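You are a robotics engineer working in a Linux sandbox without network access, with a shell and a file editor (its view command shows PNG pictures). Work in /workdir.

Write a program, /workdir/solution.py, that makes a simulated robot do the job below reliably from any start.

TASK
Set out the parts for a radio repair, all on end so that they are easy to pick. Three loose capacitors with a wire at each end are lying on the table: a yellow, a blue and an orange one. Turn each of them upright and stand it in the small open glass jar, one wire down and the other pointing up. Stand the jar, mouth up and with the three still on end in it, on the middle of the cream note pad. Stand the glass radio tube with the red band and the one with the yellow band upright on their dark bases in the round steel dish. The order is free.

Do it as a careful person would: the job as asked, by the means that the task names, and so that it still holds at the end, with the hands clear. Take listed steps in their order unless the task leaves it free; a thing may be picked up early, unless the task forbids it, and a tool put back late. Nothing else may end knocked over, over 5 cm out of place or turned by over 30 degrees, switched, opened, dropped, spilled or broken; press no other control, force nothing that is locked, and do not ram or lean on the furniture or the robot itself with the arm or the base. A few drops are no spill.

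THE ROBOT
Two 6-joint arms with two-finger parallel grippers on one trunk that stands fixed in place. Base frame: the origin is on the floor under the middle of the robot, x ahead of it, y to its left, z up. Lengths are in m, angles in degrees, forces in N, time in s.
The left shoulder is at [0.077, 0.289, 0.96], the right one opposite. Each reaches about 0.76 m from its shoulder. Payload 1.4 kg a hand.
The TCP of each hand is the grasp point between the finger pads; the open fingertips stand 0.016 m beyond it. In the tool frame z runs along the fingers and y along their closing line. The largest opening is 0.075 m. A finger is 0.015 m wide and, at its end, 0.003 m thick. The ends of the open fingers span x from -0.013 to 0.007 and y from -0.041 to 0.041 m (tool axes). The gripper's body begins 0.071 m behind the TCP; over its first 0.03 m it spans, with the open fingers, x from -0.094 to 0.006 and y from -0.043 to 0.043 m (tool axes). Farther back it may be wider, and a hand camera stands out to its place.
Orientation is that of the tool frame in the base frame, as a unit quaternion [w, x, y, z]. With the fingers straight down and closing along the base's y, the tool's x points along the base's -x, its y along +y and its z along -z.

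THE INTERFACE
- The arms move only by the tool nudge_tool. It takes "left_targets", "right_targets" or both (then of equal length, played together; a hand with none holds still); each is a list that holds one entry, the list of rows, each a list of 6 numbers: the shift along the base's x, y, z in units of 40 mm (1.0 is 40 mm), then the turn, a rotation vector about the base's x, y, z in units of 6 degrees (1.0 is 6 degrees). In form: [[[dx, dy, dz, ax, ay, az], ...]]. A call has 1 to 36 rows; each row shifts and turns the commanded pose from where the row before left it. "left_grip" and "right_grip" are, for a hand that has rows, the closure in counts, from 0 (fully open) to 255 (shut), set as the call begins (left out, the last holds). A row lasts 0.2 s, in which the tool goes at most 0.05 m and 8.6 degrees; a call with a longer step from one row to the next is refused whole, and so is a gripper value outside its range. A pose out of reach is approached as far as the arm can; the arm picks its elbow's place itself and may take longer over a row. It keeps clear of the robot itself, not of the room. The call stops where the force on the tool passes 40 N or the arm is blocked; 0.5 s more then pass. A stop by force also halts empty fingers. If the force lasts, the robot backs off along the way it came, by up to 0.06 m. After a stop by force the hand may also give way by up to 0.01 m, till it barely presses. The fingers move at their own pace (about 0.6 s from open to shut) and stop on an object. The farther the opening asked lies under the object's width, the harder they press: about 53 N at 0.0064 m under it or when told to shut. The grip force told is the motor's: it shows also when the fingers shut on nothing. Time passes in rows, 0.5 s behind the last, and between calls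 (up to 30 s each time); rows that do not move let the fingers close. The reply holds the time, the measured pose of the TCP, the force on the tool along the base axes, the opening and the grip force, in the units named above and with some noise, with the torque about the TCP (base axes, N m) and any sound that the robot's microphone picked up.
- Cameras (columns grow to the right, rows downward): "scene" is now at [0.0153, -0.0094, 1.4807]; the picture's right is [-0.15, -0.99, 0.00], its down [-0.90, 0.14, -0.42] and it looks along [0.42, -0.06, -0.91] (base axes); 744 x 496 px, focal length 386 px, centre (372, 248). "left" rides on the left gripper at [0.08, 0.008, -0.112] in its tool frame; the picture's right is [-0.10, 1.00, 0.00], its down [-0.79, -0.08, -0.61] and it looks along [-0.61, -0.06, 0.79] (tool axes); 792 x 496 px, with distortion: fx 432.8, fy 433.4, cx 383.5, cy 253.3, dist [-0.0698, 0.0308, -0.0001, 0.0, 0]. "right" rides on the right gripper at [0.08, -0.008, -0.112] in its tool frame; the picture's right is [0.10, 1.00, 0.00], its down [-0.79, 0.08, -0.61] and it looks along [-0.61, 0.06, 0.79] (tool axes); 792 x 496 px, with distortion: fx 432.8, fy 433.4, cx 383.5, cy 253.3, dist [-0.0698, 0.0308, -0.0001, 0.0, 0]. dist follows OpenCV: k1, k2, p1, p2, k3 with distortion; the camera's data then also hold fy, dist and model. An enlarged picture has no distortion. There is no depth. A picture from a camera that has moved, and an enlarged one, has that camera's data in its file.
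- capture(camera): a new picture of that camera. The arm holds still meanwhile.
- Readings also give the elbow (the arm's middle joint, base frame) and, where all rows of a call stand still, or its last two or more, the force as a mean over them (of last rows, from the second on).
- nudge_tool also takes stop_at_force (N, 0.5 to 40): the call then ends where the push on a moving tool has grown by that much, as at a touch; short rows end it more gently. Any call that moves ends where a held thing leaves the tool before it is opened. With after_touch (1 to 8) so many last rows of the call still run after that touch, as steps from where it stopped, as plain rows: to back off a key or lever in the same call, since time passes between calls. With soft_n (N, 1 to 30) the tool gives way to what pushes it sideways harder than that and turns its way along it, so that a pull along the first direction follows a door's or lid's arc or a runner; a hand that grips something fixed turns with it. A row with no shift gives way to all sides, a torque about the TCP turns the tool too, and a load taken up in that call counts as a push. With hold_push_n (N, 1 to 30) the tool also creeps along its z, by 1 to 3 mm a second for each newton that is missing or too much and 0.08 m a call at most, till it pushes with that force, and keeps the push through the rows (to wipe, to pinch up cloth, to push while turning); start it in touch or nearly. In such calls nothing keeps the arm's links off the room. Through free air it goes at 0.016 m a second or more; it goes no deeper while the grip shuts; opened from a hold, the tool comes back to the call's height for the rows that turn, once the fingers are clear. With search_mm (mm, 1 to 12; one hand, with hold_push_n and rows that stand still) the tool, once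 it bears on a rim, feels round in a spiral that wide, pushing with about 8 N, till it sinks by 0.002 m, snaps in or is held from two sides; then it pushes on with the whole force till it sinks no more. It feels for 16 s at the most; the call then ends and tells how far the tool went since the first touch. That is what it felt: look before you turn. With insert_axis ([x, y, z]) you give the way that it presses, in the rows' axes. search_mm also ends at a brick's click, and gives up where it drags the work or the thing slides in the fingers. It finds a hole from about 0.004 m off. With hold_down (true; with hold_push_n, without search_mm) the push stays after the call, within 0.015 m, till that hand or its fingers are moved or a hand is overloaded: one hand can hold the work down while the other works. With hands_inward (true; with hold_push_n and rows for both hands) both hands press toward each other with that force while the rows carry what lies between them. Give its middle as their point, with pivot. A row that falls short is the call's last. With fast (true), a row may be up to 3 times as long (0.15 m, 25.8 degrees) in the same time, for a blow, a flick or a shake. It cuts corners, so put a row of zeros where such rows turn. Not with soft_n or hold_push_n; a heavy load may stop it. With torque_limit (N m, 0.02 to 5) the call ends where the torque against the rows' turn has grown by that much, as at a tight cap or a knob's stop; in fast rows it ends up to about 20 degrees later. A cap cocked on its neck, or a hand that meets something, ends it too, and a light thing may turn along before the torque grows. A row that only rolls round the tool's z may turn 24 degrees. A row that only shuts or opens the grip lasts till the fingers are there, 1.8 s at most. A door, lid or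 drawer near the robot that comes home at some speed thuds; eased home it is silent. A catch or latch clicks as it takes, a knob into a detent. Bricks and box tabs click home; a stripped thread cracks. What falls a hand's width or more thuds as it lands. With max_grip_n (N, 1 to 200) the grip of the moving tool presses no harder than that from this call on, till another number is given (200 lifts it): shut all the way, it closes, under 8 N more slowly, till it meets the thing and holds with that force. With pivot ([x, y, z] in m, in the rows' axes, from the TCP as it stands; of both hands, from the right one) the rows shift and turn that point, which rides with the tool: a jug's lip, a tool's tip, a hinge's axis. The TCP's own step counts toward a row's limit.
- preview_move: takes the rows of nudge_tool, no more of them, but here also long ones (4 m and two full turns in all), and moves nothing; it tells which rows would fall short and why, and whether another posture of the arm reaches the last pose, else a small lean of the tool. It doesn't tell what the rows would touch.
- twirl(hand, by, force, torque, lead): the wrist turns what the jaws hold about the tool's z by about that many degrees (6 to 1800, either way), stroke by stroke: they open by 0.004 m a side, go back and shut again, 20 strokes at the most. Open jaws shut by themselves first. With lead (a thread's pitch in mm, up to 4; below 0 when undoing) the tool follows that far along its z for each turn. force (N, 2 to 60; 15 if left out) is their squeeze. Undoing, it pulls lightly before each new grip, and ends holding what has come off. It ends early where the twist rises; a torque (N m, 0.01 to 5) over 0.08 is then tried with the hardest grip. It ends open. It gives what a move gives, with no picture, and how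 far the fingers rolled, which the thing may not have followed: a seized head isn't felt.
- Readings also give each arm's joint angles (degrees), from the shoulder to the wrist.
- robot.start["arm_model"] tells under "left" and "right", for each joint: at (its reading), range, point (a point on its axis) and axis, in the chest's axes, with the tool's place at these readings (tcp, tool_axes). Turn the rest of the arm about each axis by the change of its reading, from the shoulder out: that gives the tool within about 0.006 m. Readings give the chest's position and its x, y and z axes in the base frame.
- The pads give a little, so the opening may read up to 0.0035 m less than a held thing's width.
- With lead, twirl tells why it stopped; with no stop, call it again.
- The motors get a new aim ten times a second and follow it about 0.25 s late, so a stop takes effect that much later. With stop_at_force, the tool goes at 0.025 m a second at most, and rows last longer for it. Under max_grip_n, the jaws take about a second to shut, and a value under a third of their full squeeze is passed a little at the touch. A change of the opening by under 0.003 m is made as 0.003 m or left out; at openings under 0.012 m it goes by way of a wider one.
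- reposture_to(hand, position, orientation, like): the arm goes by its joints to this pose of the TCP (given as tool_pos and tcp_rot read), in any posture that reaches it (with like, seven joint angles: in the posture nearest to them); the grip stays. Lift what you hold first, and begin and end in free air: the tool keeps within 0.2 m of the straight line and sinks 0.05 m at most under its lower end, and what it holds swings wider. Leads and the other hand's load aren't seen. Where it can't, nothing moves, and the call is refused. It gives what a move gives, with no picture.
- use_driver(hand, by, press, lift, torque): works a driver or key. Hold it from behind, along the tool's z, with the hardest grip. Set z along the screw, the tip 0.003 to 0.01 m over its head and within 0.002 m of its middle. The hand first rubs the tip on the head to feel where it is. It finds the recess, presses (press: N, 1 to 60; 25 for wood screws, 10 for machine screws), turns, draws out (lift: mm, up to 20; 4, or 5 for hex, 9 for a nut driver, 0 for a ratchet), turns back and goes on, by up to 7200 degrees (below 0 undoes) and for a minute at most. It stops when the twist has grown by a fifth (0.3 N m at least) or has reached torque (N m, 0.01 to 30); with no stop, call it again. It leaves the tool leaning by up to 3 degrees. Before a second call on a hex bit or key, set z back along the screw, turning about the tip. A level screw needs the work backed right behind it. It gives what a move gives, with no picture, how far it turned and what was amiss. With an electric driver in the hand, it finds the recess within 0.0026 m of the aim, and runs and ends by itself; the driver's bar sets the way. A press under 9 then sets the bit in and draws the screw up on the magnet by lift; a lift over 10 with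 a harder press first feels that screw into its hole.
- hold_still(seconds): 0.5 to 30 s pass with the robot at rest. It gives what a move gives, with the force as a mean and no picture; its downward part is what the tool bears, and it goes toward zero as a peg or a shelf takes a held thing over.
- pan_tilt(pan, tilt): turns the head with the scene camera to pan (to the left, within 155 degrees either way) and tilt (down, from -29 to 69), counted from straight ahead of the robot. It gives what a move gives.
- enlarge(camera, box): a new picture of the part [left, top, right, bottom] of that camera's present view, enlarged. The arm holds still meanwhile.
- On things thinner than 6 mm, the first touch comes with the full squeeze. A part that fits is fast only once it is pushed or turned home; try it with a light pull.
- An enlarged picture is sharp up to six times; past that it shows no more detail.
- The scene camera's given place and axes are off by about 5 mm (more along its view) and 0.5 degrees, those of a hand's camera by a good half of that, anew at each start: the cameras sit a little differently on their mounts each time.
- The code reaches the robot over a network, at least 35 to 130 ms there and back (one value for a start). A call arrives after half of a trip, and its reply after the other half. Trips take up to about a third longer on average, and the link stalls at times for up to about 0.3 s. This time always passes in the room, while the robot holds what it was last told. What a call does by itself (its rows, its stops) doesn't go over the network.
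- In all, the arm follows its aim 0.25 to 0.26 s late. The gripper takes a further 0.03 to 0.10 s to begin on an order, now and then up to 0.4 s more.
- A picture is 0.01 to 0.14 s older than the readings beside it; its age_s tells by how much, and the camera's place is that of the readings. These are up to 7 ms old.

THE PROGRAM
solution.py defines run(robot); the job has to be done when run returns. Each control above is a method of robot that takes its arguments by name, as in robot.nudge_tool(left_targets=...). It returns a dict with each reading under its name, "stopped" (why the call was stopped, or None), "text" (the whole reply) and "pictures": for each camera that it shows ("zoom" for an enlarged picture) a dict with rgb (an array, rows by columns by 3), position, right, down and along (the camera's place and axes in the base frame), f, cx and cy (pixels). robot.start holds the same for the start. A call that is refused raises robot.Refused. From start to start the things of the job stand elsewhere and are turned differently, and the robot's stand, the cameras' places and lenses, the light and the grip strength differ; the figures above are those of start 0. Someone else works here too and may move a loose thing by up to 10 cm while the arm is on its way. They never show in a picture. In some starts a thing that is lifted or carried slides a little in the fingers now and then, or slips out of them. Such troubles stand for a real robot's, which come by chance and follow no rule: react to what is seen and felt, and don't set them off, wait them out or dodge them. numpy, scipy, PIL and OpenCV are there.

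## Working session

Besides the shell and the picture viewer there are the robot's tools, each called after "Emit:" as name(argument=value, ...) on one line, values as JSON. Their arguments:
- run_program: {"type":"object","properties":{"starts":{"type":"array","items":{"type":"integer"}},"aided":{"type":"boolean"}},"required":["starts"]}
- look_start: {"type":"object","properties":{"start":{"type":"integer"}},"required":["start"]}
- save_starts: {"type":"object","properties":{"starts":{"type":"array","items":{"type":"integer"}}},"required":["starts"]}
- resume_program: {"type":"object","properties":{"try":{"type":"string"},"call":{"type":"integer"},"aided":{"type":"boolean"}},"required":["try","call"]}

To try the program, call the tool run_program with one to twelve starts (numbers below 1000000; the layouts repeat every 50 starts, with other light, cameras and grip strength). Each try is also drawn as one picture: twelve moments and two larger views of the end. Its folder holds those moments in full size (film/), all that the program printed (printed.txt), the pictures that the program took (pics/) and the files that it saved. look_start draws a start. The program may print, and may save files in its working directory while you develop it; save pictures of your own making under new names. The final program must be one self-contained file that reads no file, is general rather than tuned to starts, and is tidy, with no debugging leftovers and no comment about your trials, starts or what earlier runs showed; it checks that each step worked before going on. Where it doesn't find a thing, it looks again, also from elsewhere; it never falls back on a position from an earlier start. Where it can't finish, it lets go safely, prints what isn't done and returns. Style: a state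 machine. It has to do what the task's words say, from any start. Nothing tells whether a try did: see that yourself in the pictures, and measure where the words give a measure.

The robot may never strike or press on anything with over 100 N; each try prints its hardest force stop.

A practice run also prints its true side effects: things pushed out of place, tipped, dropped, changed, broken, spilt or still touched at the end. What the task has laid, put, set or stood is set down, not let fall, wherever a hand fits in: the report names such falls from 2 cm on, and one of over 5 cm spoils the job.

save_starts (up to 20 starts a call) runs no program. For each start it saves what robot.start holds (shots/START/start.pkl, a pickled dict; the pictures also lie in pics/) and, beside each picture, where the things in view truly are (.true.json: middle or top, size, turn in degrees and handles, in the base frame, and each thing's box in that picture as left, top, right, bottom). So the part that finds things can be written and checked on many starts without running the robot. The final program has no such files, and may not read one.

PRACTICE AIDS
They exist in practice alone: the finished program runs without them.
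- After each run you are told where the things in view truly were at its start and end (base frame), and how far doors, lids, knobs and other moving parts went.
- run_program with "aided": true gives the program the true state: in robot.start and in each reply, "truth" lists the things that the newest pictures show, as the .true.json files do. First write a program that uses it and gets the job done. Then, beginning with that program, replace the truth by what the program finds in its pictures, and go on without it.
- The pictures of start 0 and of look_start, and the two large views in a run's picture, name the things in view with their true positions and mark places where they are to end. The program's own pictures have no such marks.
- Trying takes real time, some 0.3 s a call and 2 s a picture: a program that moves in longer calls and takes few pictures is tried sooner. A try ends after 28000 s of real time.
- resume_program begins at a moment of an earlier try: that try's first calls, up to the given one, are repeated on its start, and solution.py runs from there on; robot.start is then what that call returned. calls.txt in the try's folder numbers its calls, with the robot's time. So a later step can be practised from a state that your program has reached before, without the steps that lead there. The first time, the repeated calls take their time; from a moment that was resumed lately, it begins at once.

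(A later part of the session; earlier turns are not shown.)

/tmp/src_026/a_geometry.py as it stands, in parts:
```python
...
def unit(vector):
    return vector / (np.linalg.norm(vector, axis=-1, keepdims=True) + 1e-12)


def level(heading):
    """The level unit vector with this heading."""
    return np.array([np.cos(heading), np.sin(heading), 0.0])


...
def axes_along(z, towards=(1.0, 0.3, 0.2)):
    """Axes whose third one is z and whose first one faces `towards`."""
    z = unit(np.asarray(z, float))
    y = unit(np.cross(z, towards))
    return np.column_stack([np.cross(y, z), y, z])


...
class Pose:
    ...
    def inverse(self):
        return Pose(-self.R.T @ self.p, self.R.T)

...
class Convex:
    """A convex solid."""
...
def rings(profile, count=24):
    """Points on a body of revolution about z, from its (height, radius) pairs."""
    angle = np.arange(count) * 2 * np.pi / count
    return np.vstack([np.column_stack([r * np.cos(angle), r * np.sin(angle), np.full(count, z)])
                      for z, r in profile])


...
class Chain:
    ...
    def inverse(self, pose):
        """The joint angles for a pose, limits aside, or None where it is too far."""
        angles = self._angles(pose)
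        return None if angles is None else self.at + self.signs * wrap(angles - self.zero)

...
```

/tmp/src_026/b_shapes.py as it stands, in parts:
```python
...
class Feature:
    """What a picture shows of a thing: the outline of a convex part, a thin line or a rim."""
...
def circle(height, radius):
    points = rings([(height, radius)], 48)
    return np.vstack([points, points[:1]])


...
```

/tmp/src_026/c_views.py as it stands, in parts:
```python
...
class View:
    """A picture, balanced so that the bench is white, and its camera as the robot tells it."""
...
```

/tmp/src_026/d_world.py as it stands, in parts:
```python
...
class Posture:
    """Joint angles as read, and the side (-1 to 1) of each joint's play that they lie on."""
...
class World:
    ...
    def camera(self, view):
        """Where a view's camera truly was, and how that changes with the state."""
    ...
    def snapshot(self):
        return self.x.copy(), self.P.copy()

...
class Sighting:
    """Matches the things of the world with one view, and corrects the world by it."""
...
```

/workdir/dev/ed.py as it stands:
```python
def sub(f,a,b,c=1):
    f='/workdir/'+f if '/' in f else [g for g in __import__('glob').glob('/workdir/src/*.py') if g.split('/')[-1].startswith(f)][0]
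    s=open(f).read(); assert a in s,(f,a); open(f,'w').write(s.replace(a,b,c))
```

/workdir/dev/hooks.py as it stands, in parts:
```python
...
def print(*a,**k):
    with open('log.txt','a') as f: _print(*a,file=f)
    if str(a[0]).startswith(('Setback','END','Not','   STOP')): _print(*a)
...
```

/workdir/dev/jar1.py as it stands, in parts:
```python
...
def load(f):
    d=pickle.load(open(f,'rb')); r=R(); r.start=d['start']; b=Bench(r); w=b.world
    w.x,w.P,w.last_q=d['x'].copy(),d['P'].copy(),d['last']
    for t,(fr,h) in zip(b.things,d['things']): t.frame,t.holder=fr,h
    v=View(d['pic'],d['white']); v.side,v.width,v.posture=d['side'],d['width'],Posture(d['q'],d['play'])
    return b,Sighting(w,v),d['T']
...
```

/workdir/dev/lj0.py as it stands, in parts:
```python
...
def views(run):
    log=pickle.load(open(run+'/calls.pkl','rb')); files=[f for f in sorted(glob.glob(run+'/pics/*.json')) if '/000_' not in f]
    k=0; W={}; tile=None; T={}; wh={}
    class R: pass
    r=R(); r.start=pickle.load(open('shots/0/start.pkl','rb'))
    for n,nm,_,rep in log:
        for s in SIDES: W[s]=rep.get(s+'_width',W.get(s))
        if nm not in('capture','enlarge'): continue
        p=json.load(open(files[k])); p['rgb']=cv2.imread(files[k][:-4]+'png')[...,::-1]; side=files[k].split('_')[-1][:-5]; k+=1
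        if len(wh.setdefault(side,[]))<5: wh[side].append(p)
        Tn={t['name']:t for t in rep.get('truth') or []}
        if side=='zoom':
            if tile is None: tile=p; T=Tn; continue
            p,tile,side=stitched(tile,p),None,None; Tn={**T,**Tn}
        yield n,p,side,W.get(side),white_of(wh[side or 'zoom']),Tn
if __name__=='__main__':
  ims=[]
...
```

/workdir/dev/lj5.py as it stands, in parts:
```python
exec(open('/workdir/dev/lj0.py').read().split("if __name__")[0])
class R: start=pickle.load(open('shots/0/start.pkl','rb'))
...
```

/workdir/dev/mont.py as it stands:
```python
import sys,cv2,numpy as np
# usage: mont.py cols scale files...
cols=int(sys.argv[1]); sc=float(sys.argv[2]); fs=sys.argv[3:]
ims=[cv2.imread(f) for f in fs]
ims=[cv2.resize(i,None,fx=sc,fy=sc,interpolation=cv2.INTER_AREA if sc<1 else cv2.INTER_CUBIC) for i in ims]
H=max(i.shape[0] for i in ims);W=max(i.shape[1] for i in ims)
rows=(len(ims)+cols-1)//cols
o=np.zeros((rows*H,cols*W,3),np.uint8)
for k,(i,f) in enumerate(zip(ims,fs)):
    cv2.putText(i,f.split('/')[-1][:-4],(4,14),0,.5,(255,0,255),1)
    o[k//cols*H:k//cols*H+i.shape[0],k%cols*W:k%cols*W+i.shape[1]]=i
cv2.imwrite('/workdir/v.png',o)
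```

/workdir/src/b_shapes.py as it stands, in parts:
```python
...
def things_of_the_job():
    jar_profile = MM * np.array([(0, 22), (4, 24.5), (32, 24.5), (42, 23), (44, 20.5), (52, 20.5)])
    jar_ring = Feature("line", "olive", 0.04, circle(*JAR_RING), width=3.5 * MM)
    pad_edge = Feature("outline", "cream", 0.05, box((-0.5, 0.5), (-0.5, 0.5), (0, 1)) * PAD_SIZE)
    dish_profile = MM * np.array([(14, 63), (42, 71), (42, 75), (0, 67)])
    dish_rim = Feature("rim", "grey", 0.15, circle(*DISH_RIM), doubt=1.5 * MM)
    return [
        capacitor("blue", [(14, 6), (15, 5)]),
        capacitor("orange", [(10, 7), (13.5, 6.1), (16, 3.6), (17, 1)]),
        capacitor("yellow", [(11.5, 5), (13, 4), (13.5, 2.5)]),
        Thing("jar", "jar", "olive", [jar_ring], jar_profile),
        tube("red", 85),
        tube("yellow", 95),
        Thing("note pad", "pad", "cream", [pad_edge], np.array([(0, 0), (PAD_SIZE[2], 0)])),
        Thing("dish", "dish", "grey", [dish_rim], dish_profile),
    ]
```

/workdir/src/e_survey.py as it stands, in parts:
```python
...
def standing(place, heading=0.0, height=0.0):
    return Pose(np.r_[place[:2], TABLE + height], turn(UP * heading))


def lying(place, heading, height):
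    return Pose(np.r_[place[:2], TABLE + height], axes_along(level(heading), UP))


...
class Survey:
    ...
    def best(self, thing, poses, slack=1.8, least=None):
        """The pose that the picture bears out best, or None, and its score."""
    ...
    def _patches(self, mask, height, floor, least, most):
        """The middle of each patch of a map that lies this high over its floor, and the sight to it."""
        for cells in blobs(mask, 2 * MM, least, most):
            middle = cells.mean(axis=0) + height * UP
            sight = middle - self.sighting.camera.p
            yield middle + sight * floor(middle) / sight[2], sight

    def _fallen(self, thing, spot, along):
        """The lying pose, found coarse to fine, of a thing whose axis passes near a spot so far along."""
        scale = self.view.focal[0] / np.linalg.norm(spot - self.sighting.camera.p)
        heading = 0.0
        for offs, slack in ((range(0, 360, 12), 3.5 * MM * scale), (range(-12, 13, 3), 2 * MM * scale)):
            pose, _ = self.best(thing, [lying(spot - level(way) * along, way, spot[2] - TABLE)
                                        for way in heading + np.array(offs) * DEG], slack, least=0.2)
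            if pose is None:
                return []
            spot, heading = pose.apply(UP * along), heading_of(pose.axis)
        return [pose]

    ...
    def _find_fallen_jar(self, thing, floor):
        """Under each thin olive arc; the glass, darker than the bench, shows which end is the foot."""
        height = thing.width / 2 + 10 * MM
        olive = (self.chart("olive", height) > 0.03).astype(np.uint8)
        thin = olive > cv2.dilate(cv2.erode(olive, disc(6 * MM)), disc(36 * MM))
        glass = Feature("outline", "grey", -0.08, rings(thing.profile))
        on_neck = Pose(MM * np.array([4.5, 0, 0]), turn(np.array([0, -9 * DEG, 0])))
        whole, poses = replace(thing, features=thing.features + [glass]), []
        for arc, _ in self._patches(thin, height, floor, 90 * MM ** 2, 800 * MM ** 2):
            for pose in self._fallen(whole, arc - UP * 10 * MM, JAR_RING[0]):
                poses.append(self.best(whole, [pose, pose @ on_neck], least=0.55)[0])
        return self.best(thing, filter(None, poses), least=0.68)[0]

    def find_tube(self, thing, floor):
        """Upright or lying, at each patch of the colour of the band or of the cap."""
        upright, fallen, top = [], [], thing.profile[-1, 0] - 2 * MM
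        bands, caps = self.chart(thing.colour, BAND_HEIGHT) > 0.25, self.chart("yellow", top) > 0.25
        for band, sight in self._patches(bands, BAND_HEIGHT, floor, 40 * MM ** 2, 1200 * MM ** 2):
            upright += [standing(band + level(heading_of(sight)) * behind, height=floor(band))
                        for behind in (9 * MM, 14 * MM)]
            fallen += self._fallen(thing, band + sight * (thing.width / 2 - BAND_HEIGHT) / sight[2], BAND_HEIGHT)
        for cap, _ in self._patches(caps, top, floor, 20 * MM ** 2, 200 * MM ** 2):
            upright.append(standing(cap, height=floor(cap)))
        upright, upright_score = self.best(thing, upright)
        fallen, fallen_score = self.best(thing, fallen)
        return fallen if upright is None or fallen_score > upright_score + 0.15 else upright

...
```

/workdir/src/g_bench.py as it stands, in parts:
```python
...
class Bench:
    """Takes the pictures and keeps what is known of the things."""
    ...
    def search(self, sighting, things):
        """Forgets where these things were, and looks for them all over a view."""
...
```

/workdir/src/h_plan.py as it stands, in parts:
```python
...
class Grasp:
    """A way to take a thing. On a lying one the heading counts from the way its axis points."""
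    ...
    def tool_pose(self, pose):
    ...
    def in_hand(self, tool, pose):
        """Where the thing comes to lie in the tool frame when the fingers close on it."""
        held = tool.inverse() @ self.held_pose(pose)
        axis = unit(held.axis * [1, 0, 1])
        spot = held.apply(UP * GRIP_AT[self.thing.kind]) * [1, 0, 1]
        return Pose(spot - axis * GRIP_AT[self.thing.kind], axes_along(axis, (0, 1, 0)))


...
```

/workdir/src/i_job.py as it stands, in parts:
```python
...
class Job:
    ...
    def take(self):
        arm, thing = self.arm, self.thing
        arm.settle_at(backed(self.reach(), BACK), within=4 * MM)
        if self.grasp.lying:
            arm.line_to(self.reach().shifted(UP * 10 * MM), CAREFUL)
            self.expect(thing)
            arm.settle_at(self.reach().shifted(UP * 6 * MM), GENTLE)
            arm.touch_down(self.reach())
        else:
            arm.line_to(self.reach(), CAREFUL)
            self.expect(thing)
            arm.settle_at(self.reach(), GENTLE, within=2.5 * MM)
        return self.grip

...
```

Emit:
run_program(starts=[54,58,79,60,65,69], aided=true)

```text
start 54: the program ran to its end; ended at 584 s after 307 calls; force stops 0; side effects: none; picture: runs/027_start54/film.png
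truly, at the start (base frame, m): electrolytic capacitor middle [0.383, 0.038, 0.766], turned -160.0 degrees; nut jar top [0.574, 0.095, 0.764], turned 74.0 degrees; dipped film capacitor middle [0.353, -0.096, 0.767], turned 86.0 degrees; polyester capacitor middle [0.449, 0.156, 0.765], turned 177.0 degrees; small glass jar middle [0.574, 0.095, 0.786], turned 74.0 degrees; stock list pad middle [0.492, 0.326, 0.762], turned -107.0 degrees; six-volt radio tube middle [0.578, -0.123, 0.802], turned 7.0 degrees; dish top [0.402, -0.352, 0.774], turned -179.0 degrees; four-volt radio tube middle [0.514, -0.221, 0.807], turned -50.0 degrees; steel parts dish middle [0.402, -0.352, 0.781], turned -179.0 degrees; old paper capacitor middle [0.635, -0.235, 0.768], turned -80.0 degrees; large carbon resistor middle [0.635, 0.0, 0.764], turned -82.0 degrees; film resistor middle [0.685, -0.035, 0.764], turned -102.0 degrees; tester test key middle [0.741, -0.234, 0.8], slid to -0.0 (shut 0.0, open 0.002); tester range dial middle [0.743, -0.284, 0.808], turned to 0.0 degrees (shut 0.0, open 120.0); sponge middle [0.55, -0.54, 0.776]
truly, at the end (base frame, m): electrolytic capacitor middle [0.501, 0.329, 0.811], turned -89.0 degrees; nut jar top [0.492, 0.331, 0.768], turned 81.0 degrees; dipped film capacitor middle [0.487, 0.327, 0.81], turned -74.0 degrees; polyester capacitor middle [0.494, 0.341, 0.815], turned -17.0 degrees; small glass jar middle [0.492, 0.331, 0.79], turned 81.0 degrees; stock list pad middle [0.491, 0.329, 0.762], turned -107.0 degrees; six-volt radio tube middle [0.434, -0.356, 0.816], turned -28.0 degrees; dish top [0.402, -0.352, 0.774], turned -179.0 degrees; four-volt radio tube middle [0.395, -0.325, 0.821], turned -90.0 degrees; steel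 parts dish middle [0.402, -0.352, 0.781], turned -179.0 degrees; sponge middle [0.55, -0.54, 0.776]
truly, parts that move: tester test key slides from 0 (shut) to 2 (open) mm: -0 at the start, -0 to -0 on the way, -0 at the end; tester range dial turns from 0 (shut) to 120 (open) degrees: 0 at the start, 0 to 0 on the way, 0 at the end; left sprung contact slides from 0 (shut) to 1 (open) mm: -0 at the start, -0 to -0 on the way, -0 at the end; parts scale tare button slides from 0 (shut) to 2 (open) mm: -0 at the start, -0 to -0 on the way, -0 at the end; right sprung contact slides from 0 (shut) to 1 (open) mm: -0 at the start, -0 to -0 on the way, -0 at the end; case lid turns from 0 (shut) to 150 (open) degrees: -0 at the start, -0 to -0 on the way, -0 at the end
Not a fault: test lets go of jar at [518.8 246.  795.9] call 99
Setback: test drop.
Setback: the jar is not seen where it should be.
Setback: the jar is not seen where it should be.
Setback: the jar is not seen where it should be.
Setback: the jar is not seen where it should be.
Setback: the jar is not seen where it should be.
Setback: the jar is not seen where it should be.
END jar-pad [ 1  2 28] caps [-5 -4 46]/117 [ 9 -2 47]/66 [ 2 10 51]/83 tubes [32 -4 35]/0 [-7 27 40]/0
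END calls 307 t 583.4 real 695 {'pan_tilt': 1, 'nudge_tool': 554, 'enlarge': 21, 'capture': 73}

start 58: the program ran to its end; ended at 458 s after 240 calls; force stops 0; side effects: none; picture: runs/027_start58/film.png
truly, at the start (base frame, m): electrolytic capacitor middle [0.423, 0.176, 0.766], turned -144.0 degrees; nut jar top [0.379, 0.047, 0.764], turned -82.0 degrees; dipped film capacitor middle [0.397, -0.073, 0.767], turned -52.0 degrees; polyester capacitor middle [0.597, 0.127, 0.765], turned 78.0 degrees; small glass jar middle [0.379, 0.047, 0.786], turned -82.0 degrees; stock list pad middle [0.407, 0.314, 0.762], turned -78.0 degrees; six-volt radio tube middle [0.591, -0.057, 0.802], turned -63.0 degrees; dish top [0.418, -0.265, 0.774], turned 165.0 degrees; four-volt radio tube middle [0.56, -0.244, 0.807], turned -108.0 degrees; steel parts dish middle [0.418, -0.265, 0.781], turned 165.0 degrees; old paper capacitor middle [0.635, -0.185, 0.768], turned -80.0 degrees; large carbon resistor middle [0.635, 0.05, 0.764], turned -82.0 degrees; jar lid middle [0.62, 0.35, 0.766], turned -90.0 degrees
truly, at the end (base frame, m): electrolytic capacitor middle [0.405, 0.322, 0.811], turned 41.0 degrees; nut jar top [0.41, 0.314, 0.768], turned -47.0 degrees; dipped film capacitor middle [0.418, 0.316, 0.813], turned -155.0 degrees; polyester capacitor middle [0.405, 0.31, 0.815], turned -109.0 degrees; small glass jar middle [0.41, 0.314, 0.79], turned -47.0 degrees; stock list pad middle [0.407, 0.314, 0.762], turned -78.0 degrees; six-volt radio tube middle [0.449, -0.262, 0.816], turned -86.0 degrees; dish top [0.418, -0.265, 0.774], turned 165.0 degrees; four-volt radio tube middle [0.406, -0.24, 0.821], turned -98.0 degrees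; steel parts dish middle [0.418, -0.265, 0.781], turned 165.0 degrees; sponge middle [0.55, -0.49, 0.776]
truly, parts that move: tester test key slides from 0 (shut) to 2 (open) mm: -0 at the start, -0 to -0 on the way, -0 at the end; tester range dial turns from 0 (shut) to 120 (open) degrees: 0 at the start, 0 to 0 on the way, 0 at the end; parts scale tare button slides from 0 (shut) to 2 (open) mm: -0 at the start, -0 to -0 on the way, -0 at the end; left sprung contact slides from 0 (shut) to 1 (open) mm: -0 at the start, -0 to -0 on the way, -0 at the end
Not a fault: test lets go of jar at [409.5 182.  800.6] call 98
Setback: test drop.
END jar-pad [ 3  0 28] caps [ 8  2 49]/92 [-5  8 47]/66 [-5 -4 51]/82 tubes [31  3 35]/0 [-12  25  40]/0
END calls 240 t 458.2 real 534 {'pan_tilt': 1, 'nudge_tool': 420, 'enlarge': 11, 'capture': 60}

start 79: the program ran to its end; ended at 501 s after 261 calls; force stops 0; side effects: none; picture: runs/027_start79/film.png
truly, at the start (base frame, m): electrolytic capacitor middle [0.375, -0.074, 0.766], turned 162.0 degrees; nut jar top [0.473, -0.124, 0.764], turned 166.0 degrees; dipped film capacitor middle [0.395, -0.221, 0.767], turned -169.0 degrees; polyester capacitor middle [0.537, -0.04, 0.765], turned 95.0 degrees; small glass jar middle [0.473, -0.124, 0.786], turned 166.0 degrees; stock list pad middle [0.5, 0.224, 0.762], turned 155.0 degrees; six-volt radio tube middle [0.53, -0.21, 0.802], turned 148.0 degrees; dish top [0.466, -0.434, 0.774], turned 96.0 degrees; four-volt radio tube middle [0.477, -0.302, 0.807], turned 165.0 degrees; steel parts dish middle [0.466, -0.434, 0.781], turned 96.0 degrees; old paper capacitor middle [0.635, -0.285, 0.768], turned -80.0 degrees; sponge middle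 [0.55, -0.59, 0.776]; large carbon resistor middle [0.635, -0.05, 0.764], turned -82.0 degrees; tester test key middle [0.741, -0.284, 0.8], slid to -0.0 (shut 0.0, open 0.002); tester range dial middle [0.743, -0.334, 0.808], turned to 0.0 degrees (shut 0.0, open 120.0)
truly, at the end (base frame, m): electrolytic capacitor middle [0.508, 0.219, 0.811], turned -114.0 degrees; nut jar top [0.501, 0.224, 0.768], turned -86.0 degrees; dipped film capacitor middle [0.494, 0.219, 0.813], turned -143.0 degrees; polyester capacitor middle [0.502, 0.235, 0.815], turned 66.0 degrees; small glass jar middle [0.501, 0.224, 0.79], turned -86.0 degrees; stock list pad middle [0.5, 0.224, 0.762], turned 155.0 degrees; six-volt radio tube middle [0.498, -0.441, 0.816], turned 121.0 degrees; dish top [0.466, -0.434, 0.774], turned 96.0 degrees; four-volt radio tube middle [0.45, -0.451, 0.821], turned 165.0 degrees; steel parts dish middle [0.466, -0.434, 0.781], turned 96.0 degrees; sponge middle [0.55, -0.59, 0.776]
truly, parts that move: tester test key slides from 0 (shut) to 2 (open) mm: -0 at the start, -0 to -0 on the way, -0 at the end; tester range dial turns from 0 (shut) to 120 (open) degrees: 0 at the start, 0 to 0 on the way, 0 at the end; parts scale tare button slides from 0 (shut) to 2 (open) mm: -0 at the start, -0 to -0 on the way, -0 at the end; left sprung contact slides from 0 (shut) to 1 (open) mm: -0 at the start, -0 to -0 on the way, -0 at the end
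Not a fault: test lets go of jar at [464.2 -51.8 794.1] call 101
Setback: test drop.
END jar-pad [ 1  0 28] caps [-7 -5 49]/82 [ 7 -5 47]/68 [ 1 11 51]/93 tubes [32 -7 35]/0 [-16 -17  40]/0
END calls 261 t 501.0 real 564 {'pan_tilt': 1, 'nudge_tool': 456, 'enlarge': 10, 'capture': 58}

start 60: the program ran to its end; ended at 454 s after 240 calls; force stops 0; side effects: none; picture: runs/027_start60/film.png
truly, at the start (base frame, m): electrolytic capacitor middle [0.54, 0.085, 0.766], turned 177.0 degrees; nut jar top [0.619, -0.086, 0.764], turned 90.0 degrees; dipped film capacitor middle [0.501, -0.066, 0.767], turned -129.0 degrees; polyester capacitor middle [0.574, 0.026, 0.765], turned -40.0 degrees; small glass jar middle [0.619, -0.086, 0.786], turned 90.0 degrees; stock list pad middle [0.451, 0.217, 0.762], turned 69.0 degrees; six-volt radio tube middle [0.492, -0.22, 0.802], turned 147.0 degrees; dish top [0.533, -0.429, 0.774], turned -168.0 degrees; four-volt radio tube middle [0.623, -0.302, 0.807], turned 95.0 degrees; steel parts dish middle [0.533, -0.429, 0.781], turned -168.0 degrees; old paper capacitor middle [0.685, -0.285, 0.768], turned -80.0 degrees; sponge middle [0.6, -0.59, 0.776]
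truly, at the end (base frame, m): electrolytic capacitor middle [0.447, 0.21, 0.814], turned -120.0 degrees; nut jar top [0.452, 0.218, 0.768], turned 83.0 degrees; dipped film capacitor middle [0.462, 0.218, 0.815], turned -175.0 degrees; polyester capacitor middle [0.449, 0.221, 0.814], turned 107.0 degrees; small glass jar middle [0.452, 0.218, 0.79], turned 83.0 degrees; stock list pad middle [0.451, 0.217, 0.762], turned 69.0 degrees; six-volt radio tube middle [0.565, -0.437, 0.816], turned 122.0 degrees; dish top [0.533, -0.429, 0.774], turned -168.0 degrees; four-volt radio tube middle [0.513, -0.447, 0.821], turned 96.0 degrees; steel parts dish middle [0.533, -0.429, 0.781], turned -168.0 degrees; sponge middle [0.6, -0.59, 0.776]
truly, parts that move: tester test key slides from 0 (shut) to 2 (open) mm: -0 at the start, -0 to -0 on the way, -0 at the end; tester range dial turns from 0 (shut) to 120 (open) degrees: 0 at the start, 0 to 0 on the way, 0 at the end; parts scale tare button slides from 0 (shut) to 2 (open) mm: -0 at the start, -0 to -0 on the way, -0 at the end; right sprung contact slides from 0 (shut) to 1 (open) mm: -0 at the start, -0 to -0 on the way, -0 at the end; left sprung contact slides from 0 (shut) to 1 (open) mm: -0 at the start, -0 to -0 on the way, -0 at the end
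Not a fault: test lets go of jar at [582.1  89.1 789. ] call 97
Setback: test drop.
END jar-pad [ 1  1 28] caps [10  0 51]/89 [-5 -8 50]/96 [-3  3 50]/76 tubes [32 -8 35]/0 [-20 -18  40]/0
END calls 240 t 453.7 real 520 {'pan_tilt': 1, 'nudge_tool': 407, 'enlarge': 11, 'capture': 62}

start 65: the program ran to its end; ended at 446 s after 239 calls; force stops 0; side effects: none; picture: runs/027_start65/film.png
truly, at the start (base frame, m): electrolytic capacitor middle [0.354, 0.119, 0.766], turned 148.0 degrees; nut jar top [0.466, 0.047, 0.764], turned -125.0 degrees; dipped film capacitor middle [0.373, -0.04, 0.767], turned 125.0 degrees; polyester capacitor middle [0.516, 0.205, 0.765], turned -17.0 degrees; small glass jar middle [0.466, 0.047, 0.786], turned -125.0 degrees; stock list pad middle [0.458, 0.331, 0.762], turned 165.0 degrees; six-volt radio tube middle [0.528, -0.047, 0.802], turned -19.0 degrees; dish top [0.37, -0.268, 0.774], turned -71.0 degrees; four-volt radio tube middle [0.521, -0.135, 0.807], turned -98.0 degrees; steel parts dish middle [0.37, -0.268, 0.781], turned -71.0 degrees; old paper capacitor middle [0.585, -0.185, 0.768], turned -80.0 degrees; large carbon resistor middle [0.585, 0.05, 0.764], turned -82.0 degrees; jar lid middle [0.57, 0.35, 0.766], turned -90.0 degrees; film resistor middle [0.635, 0.015, 0.764], turned -102.0 degrees; tester test key middle [0.691, -0.184, 0.8], slid to -0.0 (shut 0.0, open 0.002); tester range dial middle [0.693, -0.234, 0.808], turned to 0.0 degrees (shut 0.0, open 120.0)
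truly, at the end (base frame, m): electrolytic capacitor middle [0.468, 0.339, 0.814], turned 64.0 degrees; nut jar top [0.461, 0.332, 0.768], turned -96.0 degrees; dipped film capacitor middle [0.457, 0.324, 0.815], turned -107.0 degrees; polyester capacitor middle [0.454, 0.341, 0.815], turned 113.0 degrees; small glass jar middle [0.461, 0.332, 0.79], turned -96.0 degrees; stock list pad middle [0.458, 0.331, 0.762], turned 165.0 degrees; six-volt radio tube middle [0.396, -0.264, 0.816], turned -38.0 degrees; dish top [0.37, -0.268, 0.774], turned -71.0 degrees; four-volt radio tube middle [0.364, -0.292, 0.821], turned -88.0 degrees; sponge middle [0.5, -0.49, 0.776]; steel parts dish middle [0.37, -0.268, 0.781], turned -71.0 degrees; unsealed disc pouch middle [0.46, -0.78, 0.764], turned -96.0 degrees; parts scale tare button middle [0.604, -0.46, 0.779], slid to -0.0 (shut 0.0, open 0.002); jar lid middle [0.57, 0.35, 0.766], turned -90.0 degrees
truly, parts that move: tester test key slides from 0 (shut) to 2 (open) mm: -0 at the start, -0 to -0 on the way, -0 at the end; tester range dial turns from 0 (shut) to 120 (open) degrees: 0 at the start, 0 to 0 on the way, 0 at the end; parts scale tare button slides from 0 (shut) to 2 (open) mm: -0 at the start, -0 to -0 on the way, -0 at the end; left sprung contact slides from 0 (shut) to 1 (open) mm: -0 at the start, -0 to -0 on the way, -0 at the end
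Not a fault: test lets go of jar at [473.  206.2 788. ] call 99
Setback: test drop.
END jar-pad [ 3  1 28] caps [-4 -8 51]/85 [ 7  7 50]/99 [-7  9 51]/92 tubes [26  4 35]/0 [ -6 -24  40]/0
END calls 239 t 445.6 real 532 {'pan_tilt': 1, 'nudge_tool': 414, 'enlarge': 12, 'capture': 63}

start 69: the program ran to its end; ended at 471 s after 238 calls; force stops 0; side effects: nut jar tipped; picture: runs/027_start69/film.png
truly, at the start (base frame, m): electrolytic capacitor middle [0.472, 0.058, 0.766], turned -117.0 degrees; nut jar top [0.529, -0.09, 0.764], turned -38.0 degrees; dipped film capacitor middle [0.4, -0.144, 0.767], turned -127.0 degrees; polyester capacitor middle [0.569, 0.035, 0.765], turned -98.0 degrees; small glass jar middle [0.529, -0.09, 0.786], turned -38.0 degrees; stock list pad middle [0.48, 0.241, 0.762], turned -85.0 degrees; six-volt radio tube middle [0.588, -0.191, 0.802], turned 36.0 degrees; dish top [0.445, -0.389, 0.774], turned 2.0 degrees; four-volt radio tube middle [0.495, -0.191, 0.807], turned -88.0 degrees; steel parts dish middle [0.445, -0.389, 0.781], turned 2.0 degrees; old paper capacitor middle [0.635, -0.285, 0.768], turned -80.0 degrees; large carbon resistor middle [0.635, -0.05, 0.764], turned -82.0 degrees; jar lid middle [0.62, 0.25, 0.766], turned -90.0 degrees; film resistor middle [0.685, -0.085, 0.764], turned -102.0 degrees
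truly, at the end (base frame, m): electrolytic capacitor middle [0.472, 0.058, 0.766], turned -117.0 degrees; nut jar top [0.397, -0.033, 0.787], turned -107.0 degrees; dipped film capacitor middle [0.4, -0.144, 0.767], turned -127.0 degrees; polyester capacitor middle [0.569, 0.035, 0.765], turned -98.0 degrees; small glass jar middle [0.382, -0.018, 0.784], turned -107.0 degrees; stock list pad middle [0.48, 0.241, 0.762], turned -85.0 degrees; six-volt radio tube middle [0.47, -0.395, 0.816], turned 10.0 degrees; dish top [0.445, -0.389, 0.774], turned 2.0 degrees; four-volt radio tube middle [0.438, -0.36, 0.821], turned -147.0 degrees; steel parts dish middle [0.445, -0.389, 0.781], turned 2.0 degrees; sponge middle [0.55, -0.59, 0.776]
truly, parts that move: tester test key slides from 0 (shut) to 2 (open) mm: -0 at the start, -0 to -0 on the way, -0 at the end; tester range dial turns from 0 (shut) to 120 (open) degrees: 0 at the start, 0 to 0 on the way, 0 at the end; left sprung contact slides from 0 (shut) to 1 (open) mm: -0 at the start, -0 to -0 on the way, -0 at the end; parts scale tare button slides from 0 (shut) to 2 (open) mm: -0 at the start, -0 to -0 on the way, -0 at the end
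Not a fault: test lets go of jar at [506.4 -50.  794.7] call 98
Setback: test drop.
Setback: the right hand felt nothing under it.
Setback: the right hand felt nothing under it.
Setback: the right hand felt nothing under it.
Setback: the right hand felt nothing under it.
Not done: the jar is not in its place.
Not done: the orange capacitor is not in its place.
Not done: the blue capacitor is not in its place.
Not done: the yellow capacitor is not in its place.
END jar-pad [ -98 -259   22] caps [  18 -126    9]/0 [90 76  8]/0 [187  53   7]/0 tubes [25 -6 35]/0 [-7 29 40]/0
END calls 238 t 471.2 real 517 {'pan_tilt': 1, 'nudge_tool': 397, 'enlarge': 13, 'capture': 54}
```

```bash
cd /workdir; for s in 54 69 79; do echo == $s; awk '/test lets go/{f=1} /approach c/{f=0} f' runs/027_start$s/log.txt | grep -v "withdraw\|recover" | cut -c1-110 | head -62; done; for s in 58 60 65; do echo == $s; awk '/test lets go/{f=1} /approach c/{f=0} f' runs/027_start$s/log.txt | grep "approach"; done
```

```text
== 54
Not a fault: test lets go of jar at [518.8 246.  795.9] call 99
Setback: test drop.
101 t=200 put_back
     touch 102 [-0.4 -0.7 -0.5]
   107 survey changed ['jar'] lost [] jar(-2.1 2.6 -0.8) heights
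107 t=210 approach jar left direct h-6 t30 l0
   110 look l found cY,jar,pad jar(-2.0 3.1 -1.0) pad(-0.4 2.2 0.3)
   112 look l found cY,jar jar(-1.7 3.2 -1.1) pad(-0.3 2.2 0.3)
   114 look l found cY,jar jar(-1.5 3.1 -1.1) pad(-0.3 2.2 0.3)
114 t=221 take
   116 look l found jar jar(-1.4 3.0 -1.2) pad(-0.3 2.2 0.3)
   119 look l found  MISSED jar jar(0.2 3.8 -0.3 tilt 9/11) pad(-0.3 2.2 0.3)
Setback: the jar is not seen where it should be.
120 t=231 look_anew
   123 survey changed [] lost []  heights
123 t=236 carry w 48.5
     plan note pad h-0 az0 rise20 s1.7
   125 look l found pad MISSED jar jar(-0.1 4.5 0.9 tilt 1/6) pad(-0.3 2.5 0.2)
Setback: the jar is not seen where it should be.
126 t=244 look_anew
   129 survey changed [] lost []  heights
129 t=248 carry w 48.5
     plan note pad h-0 az0 rise20 s1.7
   131 look l found pad MISSED jar jar(0.9 3.6 -0.5 tilt 1/7) pad(-0.5 2.6 0.3)
Setback: the jar is not seen where it should be.
132 t=256 look_anew
   135 survey changed [] lost []  heights
135 t=260 carry w 48.5
     plan note pad h-0 az0 rise20 s1.7
   137 look l found pad MISSED jar jar(1.0 4.6 -0.3 tilt 1/7) pad(-0.5 2.7 0.3)
Setback: the jar is not seen where it should be.
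138 t=268 look_anew
   141 survey changed [] lost []  heights
141 t=272 carry w 48.5
     plan None h30 az0 rise20 s1.7
   143 look l found  MISSED jar jar(-2.7 9.7 3.1 tilt 1/6)
Setback: the jar is not seen where it should be.
144 t=278 look_anew
   147 survey changed [] lost []  heights
147 t=281 carry w 48.5
     plan None h30 az0 rise20 s1.7
   149 look l found  MISSED jar jar(-2.4 10.6 2.4 tilt 1/6)
Setback: the jar is not seen where it should be.
150 t=287 put_back
     touch 160 [  0.6  -0.1 -24.1]
   165 survey changed ['jar'] lost [] jar(-1.2 2.3 -1.0) heights
165 t=314 approach jar left direct h-5 t30 l0
   168 look l found cY,jar,pad jar(-1.2 2.5 -1.2)
   170 look l found cY,jar jar(-1.0 2.5 -1.2)
   172 look l found jar jar(-0.8 2.4 -1.3)
172 t=325 take
   174 look l found jar jar(-0.6 2.4 -1.4)
   177 look l found jar jar(0.7 1.4 -0.8 tilt 12/12)
177 t=332 carry w 48.1
     plan note pad h-3 az0 rise20 s1.7
   179 look l found pad,jar jar(1.6 2.4 0.2 tilt 1/1) pad(0.1 3.1 0.3)
179 t=335 set_down
   182 look l found pad,jar jar(2.3 1.8 -0.7 tilt 1/0) pad(-0.1 3.1 0.3)
     touch 184 [ 2.   0.5 -1.3]
184 t=342 release
   187 look l found jar,pad jar(1.1 3.3 -0.0) pad(1.0 2.5 0.4)
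   190 survey changed [] lost []  heights
== 69
Not a fault: test lets go of jar at [506.4 -50.  794.7] call 98
Setback: test drop.
   105 survey changed ['jar'] lost ['jar']  heights
105 t=210 search
   108 look r found tR,tY,dish 
   108 look r found tR,tY,dish 
   112 look l found  
   112 look l found  
   115 look l found  
   115 look l found  
   118 look l found cB,cY,pad 
   118 look l found cB,cY,pad 
   121 look l found cY,pad 
   121 look l found cY,pad 
   125 look r found cO 
   125 look r found cO,jar 
126 t=261 approach jar right DETOUR h180 t30 l0
   129 look r found cB,cO,cY,jar,pad jar(-12.1 -5.0 0.5) pad(-10.4 -4.0 0.2)
   131 look r found cB,cO,cY,jar,pad jar(-11.9 -5.2 0.6) pad(-10.5 -4.2 0.2)
   133 look r found cB,cO,cY,jar,pad jar(-11.8 -5.3 0.6) pad(-10.5 -4.2 0.2)
133 t=275 take
   138 look r found cB,cY,jar,pad jar(-11.8 -5.4 0.7) pad(-10.6 -4.3 0.2)
Setback: the right hand felt nothing under it.
   147 survey changed [] lost []  heights
147 t=299 approach jar right DETOUR h180 t45 l0
   150 look r found cB,cO,cY,jar,pad jar(-11.7 -5.2 0.5) pad(-10.5 -4.4 0.2)
   152 look r found cB,cO,cY,jar,pad jar(-11.7 -5.3 0.5) pad(-10.5 -4.4 0.2)
   154 look r found cB,cO,cY,jar,pad jar(-11.7 -5.4 0.5) pad(-10.5 -4.4 0.2)
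154 t=315 take
   158 look r found cB,cY,jar,pad jar(-11.6 -5.4 0.5) pad(-10.5 -4.4 0.2)
Setback: the right hand felt nothing under it.
   168 survey changed [] lost []  heights
168 t=339 approach jar right DETOUR h0 t0 l0
   171 look r found cB,jar,pad jar(-11.6 -5.3 0.5) pad(-10.5 -4.5 0.2)
   174 look r found cO,jar jar(-11.5 -5.3 0.5) pad(-10.5 -4.5 0.2)
   176 look r found cO,jar jar(-11.5 -5.3 0.5) pad(-10.5 -4.5 0.2)
176 t=359 take
   179 look r found cO,jar jar(-11.6 -5.2 0.5) pad(-10.5 -4.4 0.2)
Setback: the right hand felt nothing under it.
   188 survey changed [] lost []  heights
188 t=377 approach jar right DETOUR h152 t45 l0
   191 look r found cB,cO,cY,jar,pad jar(-11.5 -5.2 0.5) pad(-10.5 -4.4 0.2)
   193 look r found cB,cO,jar MISSED cY jar(-11.6 -5.2 0.4) pad(-10.5 -4.5 0.2)
   195 look r found cB,jar MISSED cY jar(-11.6 -5.2 0.4) pad(-10.5 -4.5 0.2)
195 t=392 take
   198 look r found cB,jar MISSED cY jar(-11.6 -5.2 0.4) pad(-10.5 -4.5 0.2)
Setback: the right hand felt nothing under it.
   207 survey changed ['jar'] lost [] jar(-8.5 -8.6 0.8) heights
207 t=412 approach jar right DETOUR h180 t45 l0
   210 look r found cB,cO,cY,jar,pad jar(-9.7 -8.2 -0.7) pad(-10.4 -4.4 0.2)
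   212 look r found cB,cO,cY,jar,pad jar(-9.9 -7.1 -1.1) pad(-10.3 -4.4 0.2)
   214 look r found jar,pad MISSED cY jar(-10.1 -6.1 -1.3) pad(-10.2 -4.4 0.2)
214 t=428 take
   216 look r found cY,jar,pad jar(-10.3 -6.0 -1.2) pad(-10.1 -4.4 0.2)
     touch 220 [-0.3  0.3 -0.1]
   223 look r found cB,cY,jar jar(-10.7 -7.2 -0.2 tilt 87/96) pad(-10.1 -4.3 0.2)
223 t=442 carry w 47.1
     plan None h-47 az0 rise20 s-0.6
   226 look r found cB,cO,cY,tY,dish,jar jar(-12.8 -6.3 0.1 tilt 88/93)
226 t=453 set_down
   230 look r found cB,cO,cY,tY,jar jar(-12.0 -7.1 0.4 tilt 89/91)
     touch 232 [-0.5 -2.3 -0.3]
== 79
Not a fault: test lets go of jar at [464.2 -51.8 794.1] call 101
Setback: test drop.
   108 survey changed ['jar'] lost [] jar(-3.4 6.1 -0.0) heights
108 t=212 approach jar left direct h-46 t30 l0
   111 look l found cB,cO,cY,jar jar(-3.4 6.5 -0.1) pad(-1.5 9.2 -0.0)
   113 look l found cO,cY,jar jar(-3.5 6.8 -0.1) pad(-1.5 9.3 -0.0)
   115 look l found cO,cY,jar jar(-3.6 6.9 -0.2) pad(-1.5 9.3 -0.0)
115 t=224 take
   117 look l found cB,cO,cY,jar jar(-3.4 7.0 -0.3) pad(-1.3 9.4 -0.0)
   123 look l found cO,cY,tY,jar jar(-2.0 7.8 -0.7 tilt 1/1) pad(-1.5 9.5 -0.0)
123 t=236 carry w 47.5
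     plan note pad h-15 az0 rise20 s1.7
   125 look l found cY,pad,jar jar(-1.9 8.8 -1.2 tilt 0/1) pad(-1.9 9.1 0.0)
125 t=242 set_down
   129 look l found jar jar(-2.0 7.5 -2.1 tilt 0/0) pad(-1.9 9.1 0.0)
     touch 130 [-0.3 -0.6 -1.4]
130 t=248 release
   133 look l found cY,jar,pad jar(-2.4 8.6 -0.0) pad(-1.5 8.6 0.1)
   136 survey changed [] lost []  heights
== 58
105 t=207 approach jar left direct h-16 t30 l0
== 60
105 t=202 approach jar left direct h8 t30 l0
== 65
107 t=212 approach jar left direct h-13 t30 l0
```

```bash
cd /workdir; python3 dev/mont.py 3 0.7 runs/027_start54/ov/116_left.jpg runs/027_start54/ov/119_left.jpg runs/027_start54/ov/125_left.jpg runs/027_start54/ov/177_left.jpg runs/027_start69/ov/125_right.jpg runs/027_start69/ov/223_right.jpg; cp v.png v1.png; export OMP_NUM_THREADS=1; python3 dev/lj2.py runs/027_start69; tail -12 runs/027_start69/log.txt | cut -c1-150
```

```text
69 105 None ly e22 h-108 t88/99 m0.76 0.62
69 125 right none 0.20
69 129 right ly e13 h-99 t102/99 m1.10 1.09
69 131 right ly e2 h-99 t101/99 m1.12 0.94
69 133 right ly e3 h-99 t101/99 m1.03 0.83
69 138 right none 0.20
   230 look r found cB,cO,cY,tY,jar jar(-12.0 -7.1 0.4 tilt 89/91)
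     touch 232 [-0.5 -2.3 -0.3]
232 t=462 release
   235 look r found cB,cY,jar jar(-11.4 -8.7 -1.6)
   238 survey changed [] lost []  heights
238 t=471 finish
Not done: the jar is not in its place.
Not done: the orange capacitor is not in its place.
Not done: the blue capacitor is not in its place.
Not done: the yellow capacitor is not in its place.
END jar-pad [ -98 -259   22] caps [  18 -126    9]/0 [90 76  8]/0 [187  53   7]/0 tubes [25 -6 35]/0 [-7 29 40]/0
END calls 238 t 471.2 real 517 {'pan_tilt': 1, 'nudge_tool': 397, 'enlarge': 13, 'capture': 54}
```

View /workdir/v1.png

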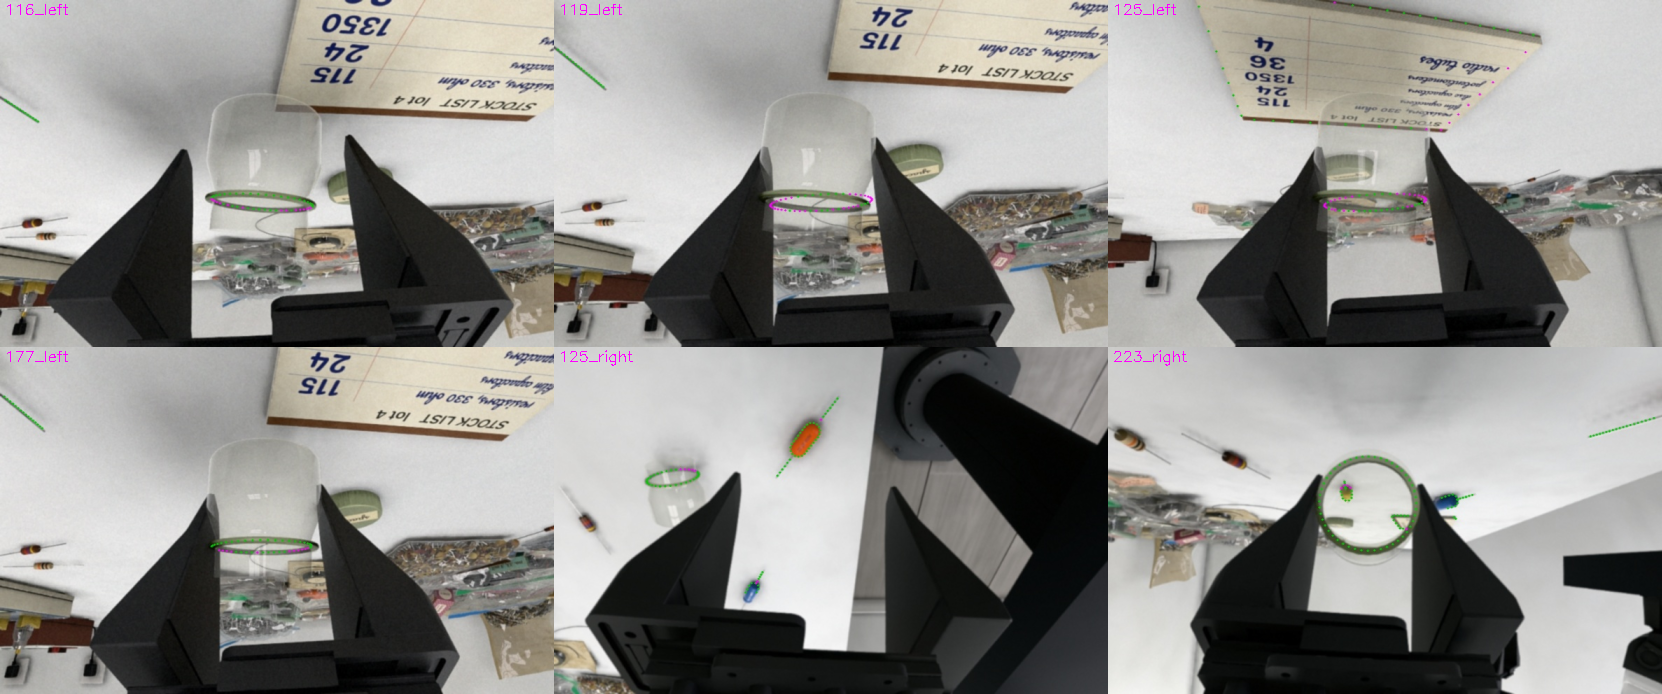

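View /workdir/v.png

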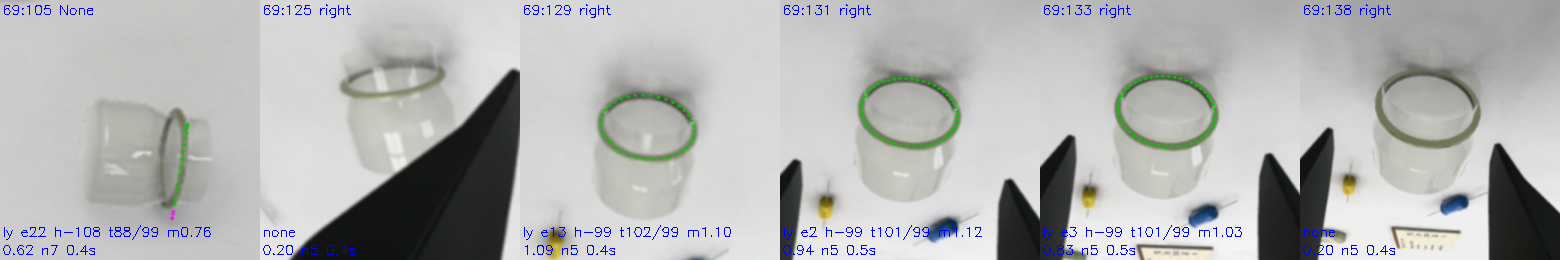

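```bash
cd /workdir; export OMP_NUM_THREADS=1 OPENBLAS_NUM_THREADS=1; cat > dev/hj1.py <<'E'
exec(open('/workdir/dev/lj0.py').read().split("if __name__")[0])
class R: start=pickle.load(open('shots/0/start.pkl','rb'))
import re
for run in sys.argv[1:]:
    txt=open(run+'/log.txt').read()
    ns=[int(m) for m in re.findall(r'(\d+) look . [^\n]*jar\([^)]*tilt',txt)][:3]
    tilt=float(re.search(r'approach jar \w+ \w+ h\S+ t(\d+)',txt).group(1)); o=[]
    for n,p,side,width,white,T in views(run):
        if n>max(ns): break
        if n not in ns: continue
        v=View(p,white); b=Bench(R); v.side,v.width,v.posture=side,width,Posture(b.chains[side].inverse(v.camera@b.mounts[side].inverse()))
        g=Grasp(side,b.jar,0.,tilt*DEG); P=standing(np.zeros(3)); b.world.put(b.jar,g.in_hand(g.tool_pose(P),P),np.r_[3*MM,1*MM,3*MM,2*DEG,5*DEG,2*DEG],holder=side)
        sg=Sighting(b.world,v,(b.jar,)); s0=sg.search(b.jar); sg.fit({b.jar:s0[0]},b.world.snapshot()); s1=sg.search(b.jar)
        o.append('%d: %.2f>%.2f'%(n,s0[1],s1[1]))
    print(run[-11:],tilt,*o)
E
python3 dev/hj1.py runs/027_start5[48] runs/027_start6[05] runs/027_start79 runs/026_start{51,52,55,57,58,76,77} runs/021*
```

```text
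027_start54 30.0 97: 0.93>0.98 119: 0.29>0.69 125: 0.34>0.30
027_start58 30.0 96: 0.90>0.90 117: 0.92>0.92 119: 0.89>0.92
027_start60 48.0 96: 1.08>1.03 117: 0.69>0.68 119: 0.71>0.75
027_start65 30.0 97: 0.95>0.96 119: 0.98>0.98 121: 0.92>0.95
027_start79 40.0 99: 0.48>0.61 123: 0.24>0.96 125: 0.27>0.55
026_start51 30.0 91: 0.89>0.88 93: 0.90>0.89 96: 0.79>0.86
026_start52 40.0 92: 0.66>0.68 94: 0.56>0.60 98: 0.61>0.62
026_start55 30.0 89: 0.98>0.97 91: 0.74>0.73 94: 0.86>0.86
026_start57 30.0 95: 0.81>0.87 97: 0.81>0.86 100: 0.79>0.81
026_start58 30.0 94: 0.91>0.92 96: 0.76>0.81 100: 0.90>0.88
026_start76 30.0 92: 0.98>0.98 94: 0.93>0.93 97: 0.94>0.95
026_start77 30.0 88: 0.87>0.89 90: 0.64>0.68 93: 0.67>0.73
021_start54 40.0 278: 0.45>0.45 280: 0.47>0.47 285: 0.49>0.50
021_start56 48.0 279: 1.02>1.00 281: 1.06>1.06 284: 1.04>1.06
021_start61 48.0 297: 0.97>1.01 299: 0.95>0.96 302: 0.88>0.89
021_start63 48.0 296: 1.13>1.15 298: 1.16>1.18 302: 1.20>1.20
021_start72 48.0 231: 1.07>1.12 233: 1.17>1.18 235: 1.17>1.18
021_start75 48.0 243: 0.88>0.88 245: 1.08>1.09 249: 1.10>1.06
```

```bash
cd /workdir; export OMP_NUM_THREADS=1 OPENBLAS_NUM_THREADS=1; python3 - <<'E'
exec(open('/workdir/dev/ed.py').read())
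sub('b','''    jar_ring = Feature("line", "olive", 0.04, circle(*JAR_RING), width=3.5 * MM)
''','''    edge_on = Convex(rings(np.array(JAR_RING) + MM * np.array([(-0.6, -2.5), (0.6, -2.5)])))
    jar_ring = Feature("line", "olive", 0.04, circle(*JAR_RING), width=3.5 * MM, behind=(edge_on,))
''')
sub('e','''    def _fallen(self, thing, spot, along):''','''    def _fallen(self, thing, spot, along, dip=0.0):''')
sub('e','''            pose, _ = self.best(thing, [lying(spot - level(way) * along, way, spot[2] - TABLE)
                                        for way in heading + np.array(offs) * DEG], slack, least=0.2)
''','''            axes = [unit(level(heading + off * DEG) - UP * dip) for off in offs]
            pose, _ = self.best(thing, [Pose(spot - axis * along, axes_along(axis, UP)) for axis in axes],
                                slack, least=0.2)
''')
s=open('src/e_survey.py').read()
a=s.index('        on_neck = Pose('); b=s.index('    def find_tube(')
s=s[:a]+'''        whole, poses = replace(thing, features=thing.features + [glass]), []
        for arc, _ in self._patches(thin, height, floor, 90 * MM ** 2, 800 * MM ** 2):
            on_side = self._fallen(whole, arc - UP * 10 * MM, JAR_RING[0])
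            on_neck = self._fallen(whole, arc - UP * 12 * MM, JAR_RING[0], dip=9 * DEG)
            poses.append(self.best(whole, on_side + on_neck, least=0.55)[0])
        return self.best(thing, filter(None, poses), least=0.68)[0]

'''+s[b:]
open('src/e_survey.py','w').write(s)
sub('i','if self.grasp.lying:\n','if self.grasp.lying and thing.kind != "jar":\n')
E
python3 dev/hj1.py runs/027_start5[48] runs/027_start6[05] runs/027_start79 runs/026_start{51,52,55,57,58,76,77} runs/021*;  python3 dev/lj2.py runs/020_start54 runs/020_start58 runs/020_start79 runs/026_start60 runs/027_start69
```

```text
027_start54 30.0 97: 0.93>0.98 119: 0.29>0.78 125: 0.34>0.30
027_start58 30.0 96: 0.90>0.90 117: 0.92>0.92 119: 0.89>0.92
027_start60 48.0 96: 1.01>0.92 117: 0.66>0.68 119: 0.64>0.77
027_start65 30.0 97: 0.95>0.96 119: 0.98>0.98 121: 0.92>0.95
027_start79 40.0 99: 0.61>0.72 123: 0.53>0.95 125: 0.50>0.84
026_start51 30.0 91: 0.89>0.88 93: 0.90>0.89 96: 0.79>0.86
026_start52 40.0 92: 0.69>0.70 94: 0.72>1.12 98: 0.69>0.69
026_start55 30.0 89: 0.98>0.97 91: 0.74>0.73 94: 0.86>0.86
026_start57 30.0 95: 0.81>0.87 97: 0.81>0.86 100: 0.79>0.81
026_start58 30.0 94: 0.91>0.92 96: 0.76>0.81 100: 0.90>0.88
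026_start76 30.0 92: 0.98>0.98 94: 0.93>0.93 97: 0.94>0.95
026_start77 30.0 88: 0.87>0.89 90: 0.64>0.68 93: 0.67>0.73
021_start54 40.0 278: 0.67>0.67 280: 0.69>0.66 285: 0.70>0.68
021_start56 48.0 279: 0.96>0.93 281: 1.00>1.04 284: 0.97>0.98
021_start61 48.0 297: 0.90>0.95 299: 0.90>0.96 302: 0.81>0.80
021_start63 48.0 296: 1.09>1.10 298: 1.16>1.15 302: 1.19>1.19
021_start72 48.0 231: 1.02>1.08 233: 1.16>1.17 235: 1.17>1.17
021_start75 48.0 243: 0.82>0.84 245: 1.04>1.02 249: 1.08>1.03
54 106 None ly e5 h-86 t99/99 m0.90 0.88
54 154 left ly e34 h-90 t96/99 m0.78 0.60
54 186 left none 0.20
54 193 right ly e37 h-90 t92/99 m0.80 0.71
54 218 left none 0.20
58 132 None ly e8 h90 t90/90 m0.85 0.82
58 148 left none 0.20
58 155 right none 0.20
58 177 left UP e18 h-33 t0/90 m1.04 0.99
58 180 left ly e10 h92 t88/90 m0.87 0.84
58 209 left ly e13 h92 t87/90 m1.00 0.98
79 129 None ly e7 h-90 t91/90 m1.06 1.05
79 142 left ly e6 h-88 t89/90 m1.08 1.06
79 149 right none 0.20
79 171 left none 0.20
79 174 left ly e10 h-83 t98/90 m1.00 0.75
79 177 left ly e3 h-89 t89/90 m1.18 1.17
60 91 None ly e3 h-100 t98/99 m0.84 0.82
60 111 right ly e9 h-100 t99/99 m0.97 0.91
60 114 right ly e10 h-101 t100/99 m0.90 0.87
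60 146 right ly e6 h-100 t99/99 m0.99 0.92
60 158 right none 0.20
60 168 left ly e24 h-103 t97/99 m0.75 0.64
69 105 None ly e15 h-101 t91/99 m0.98 0.85
69 125 right none 0.20
69 129 right ly e13 h-99 t101/99 m1.10 1.09
69 131 right ly e2 h-99 t101/99 m1.12 0.94
69 133 right ly e3 h-99 t101/99 m1.02 0.82
69 138 right none 0.20
```

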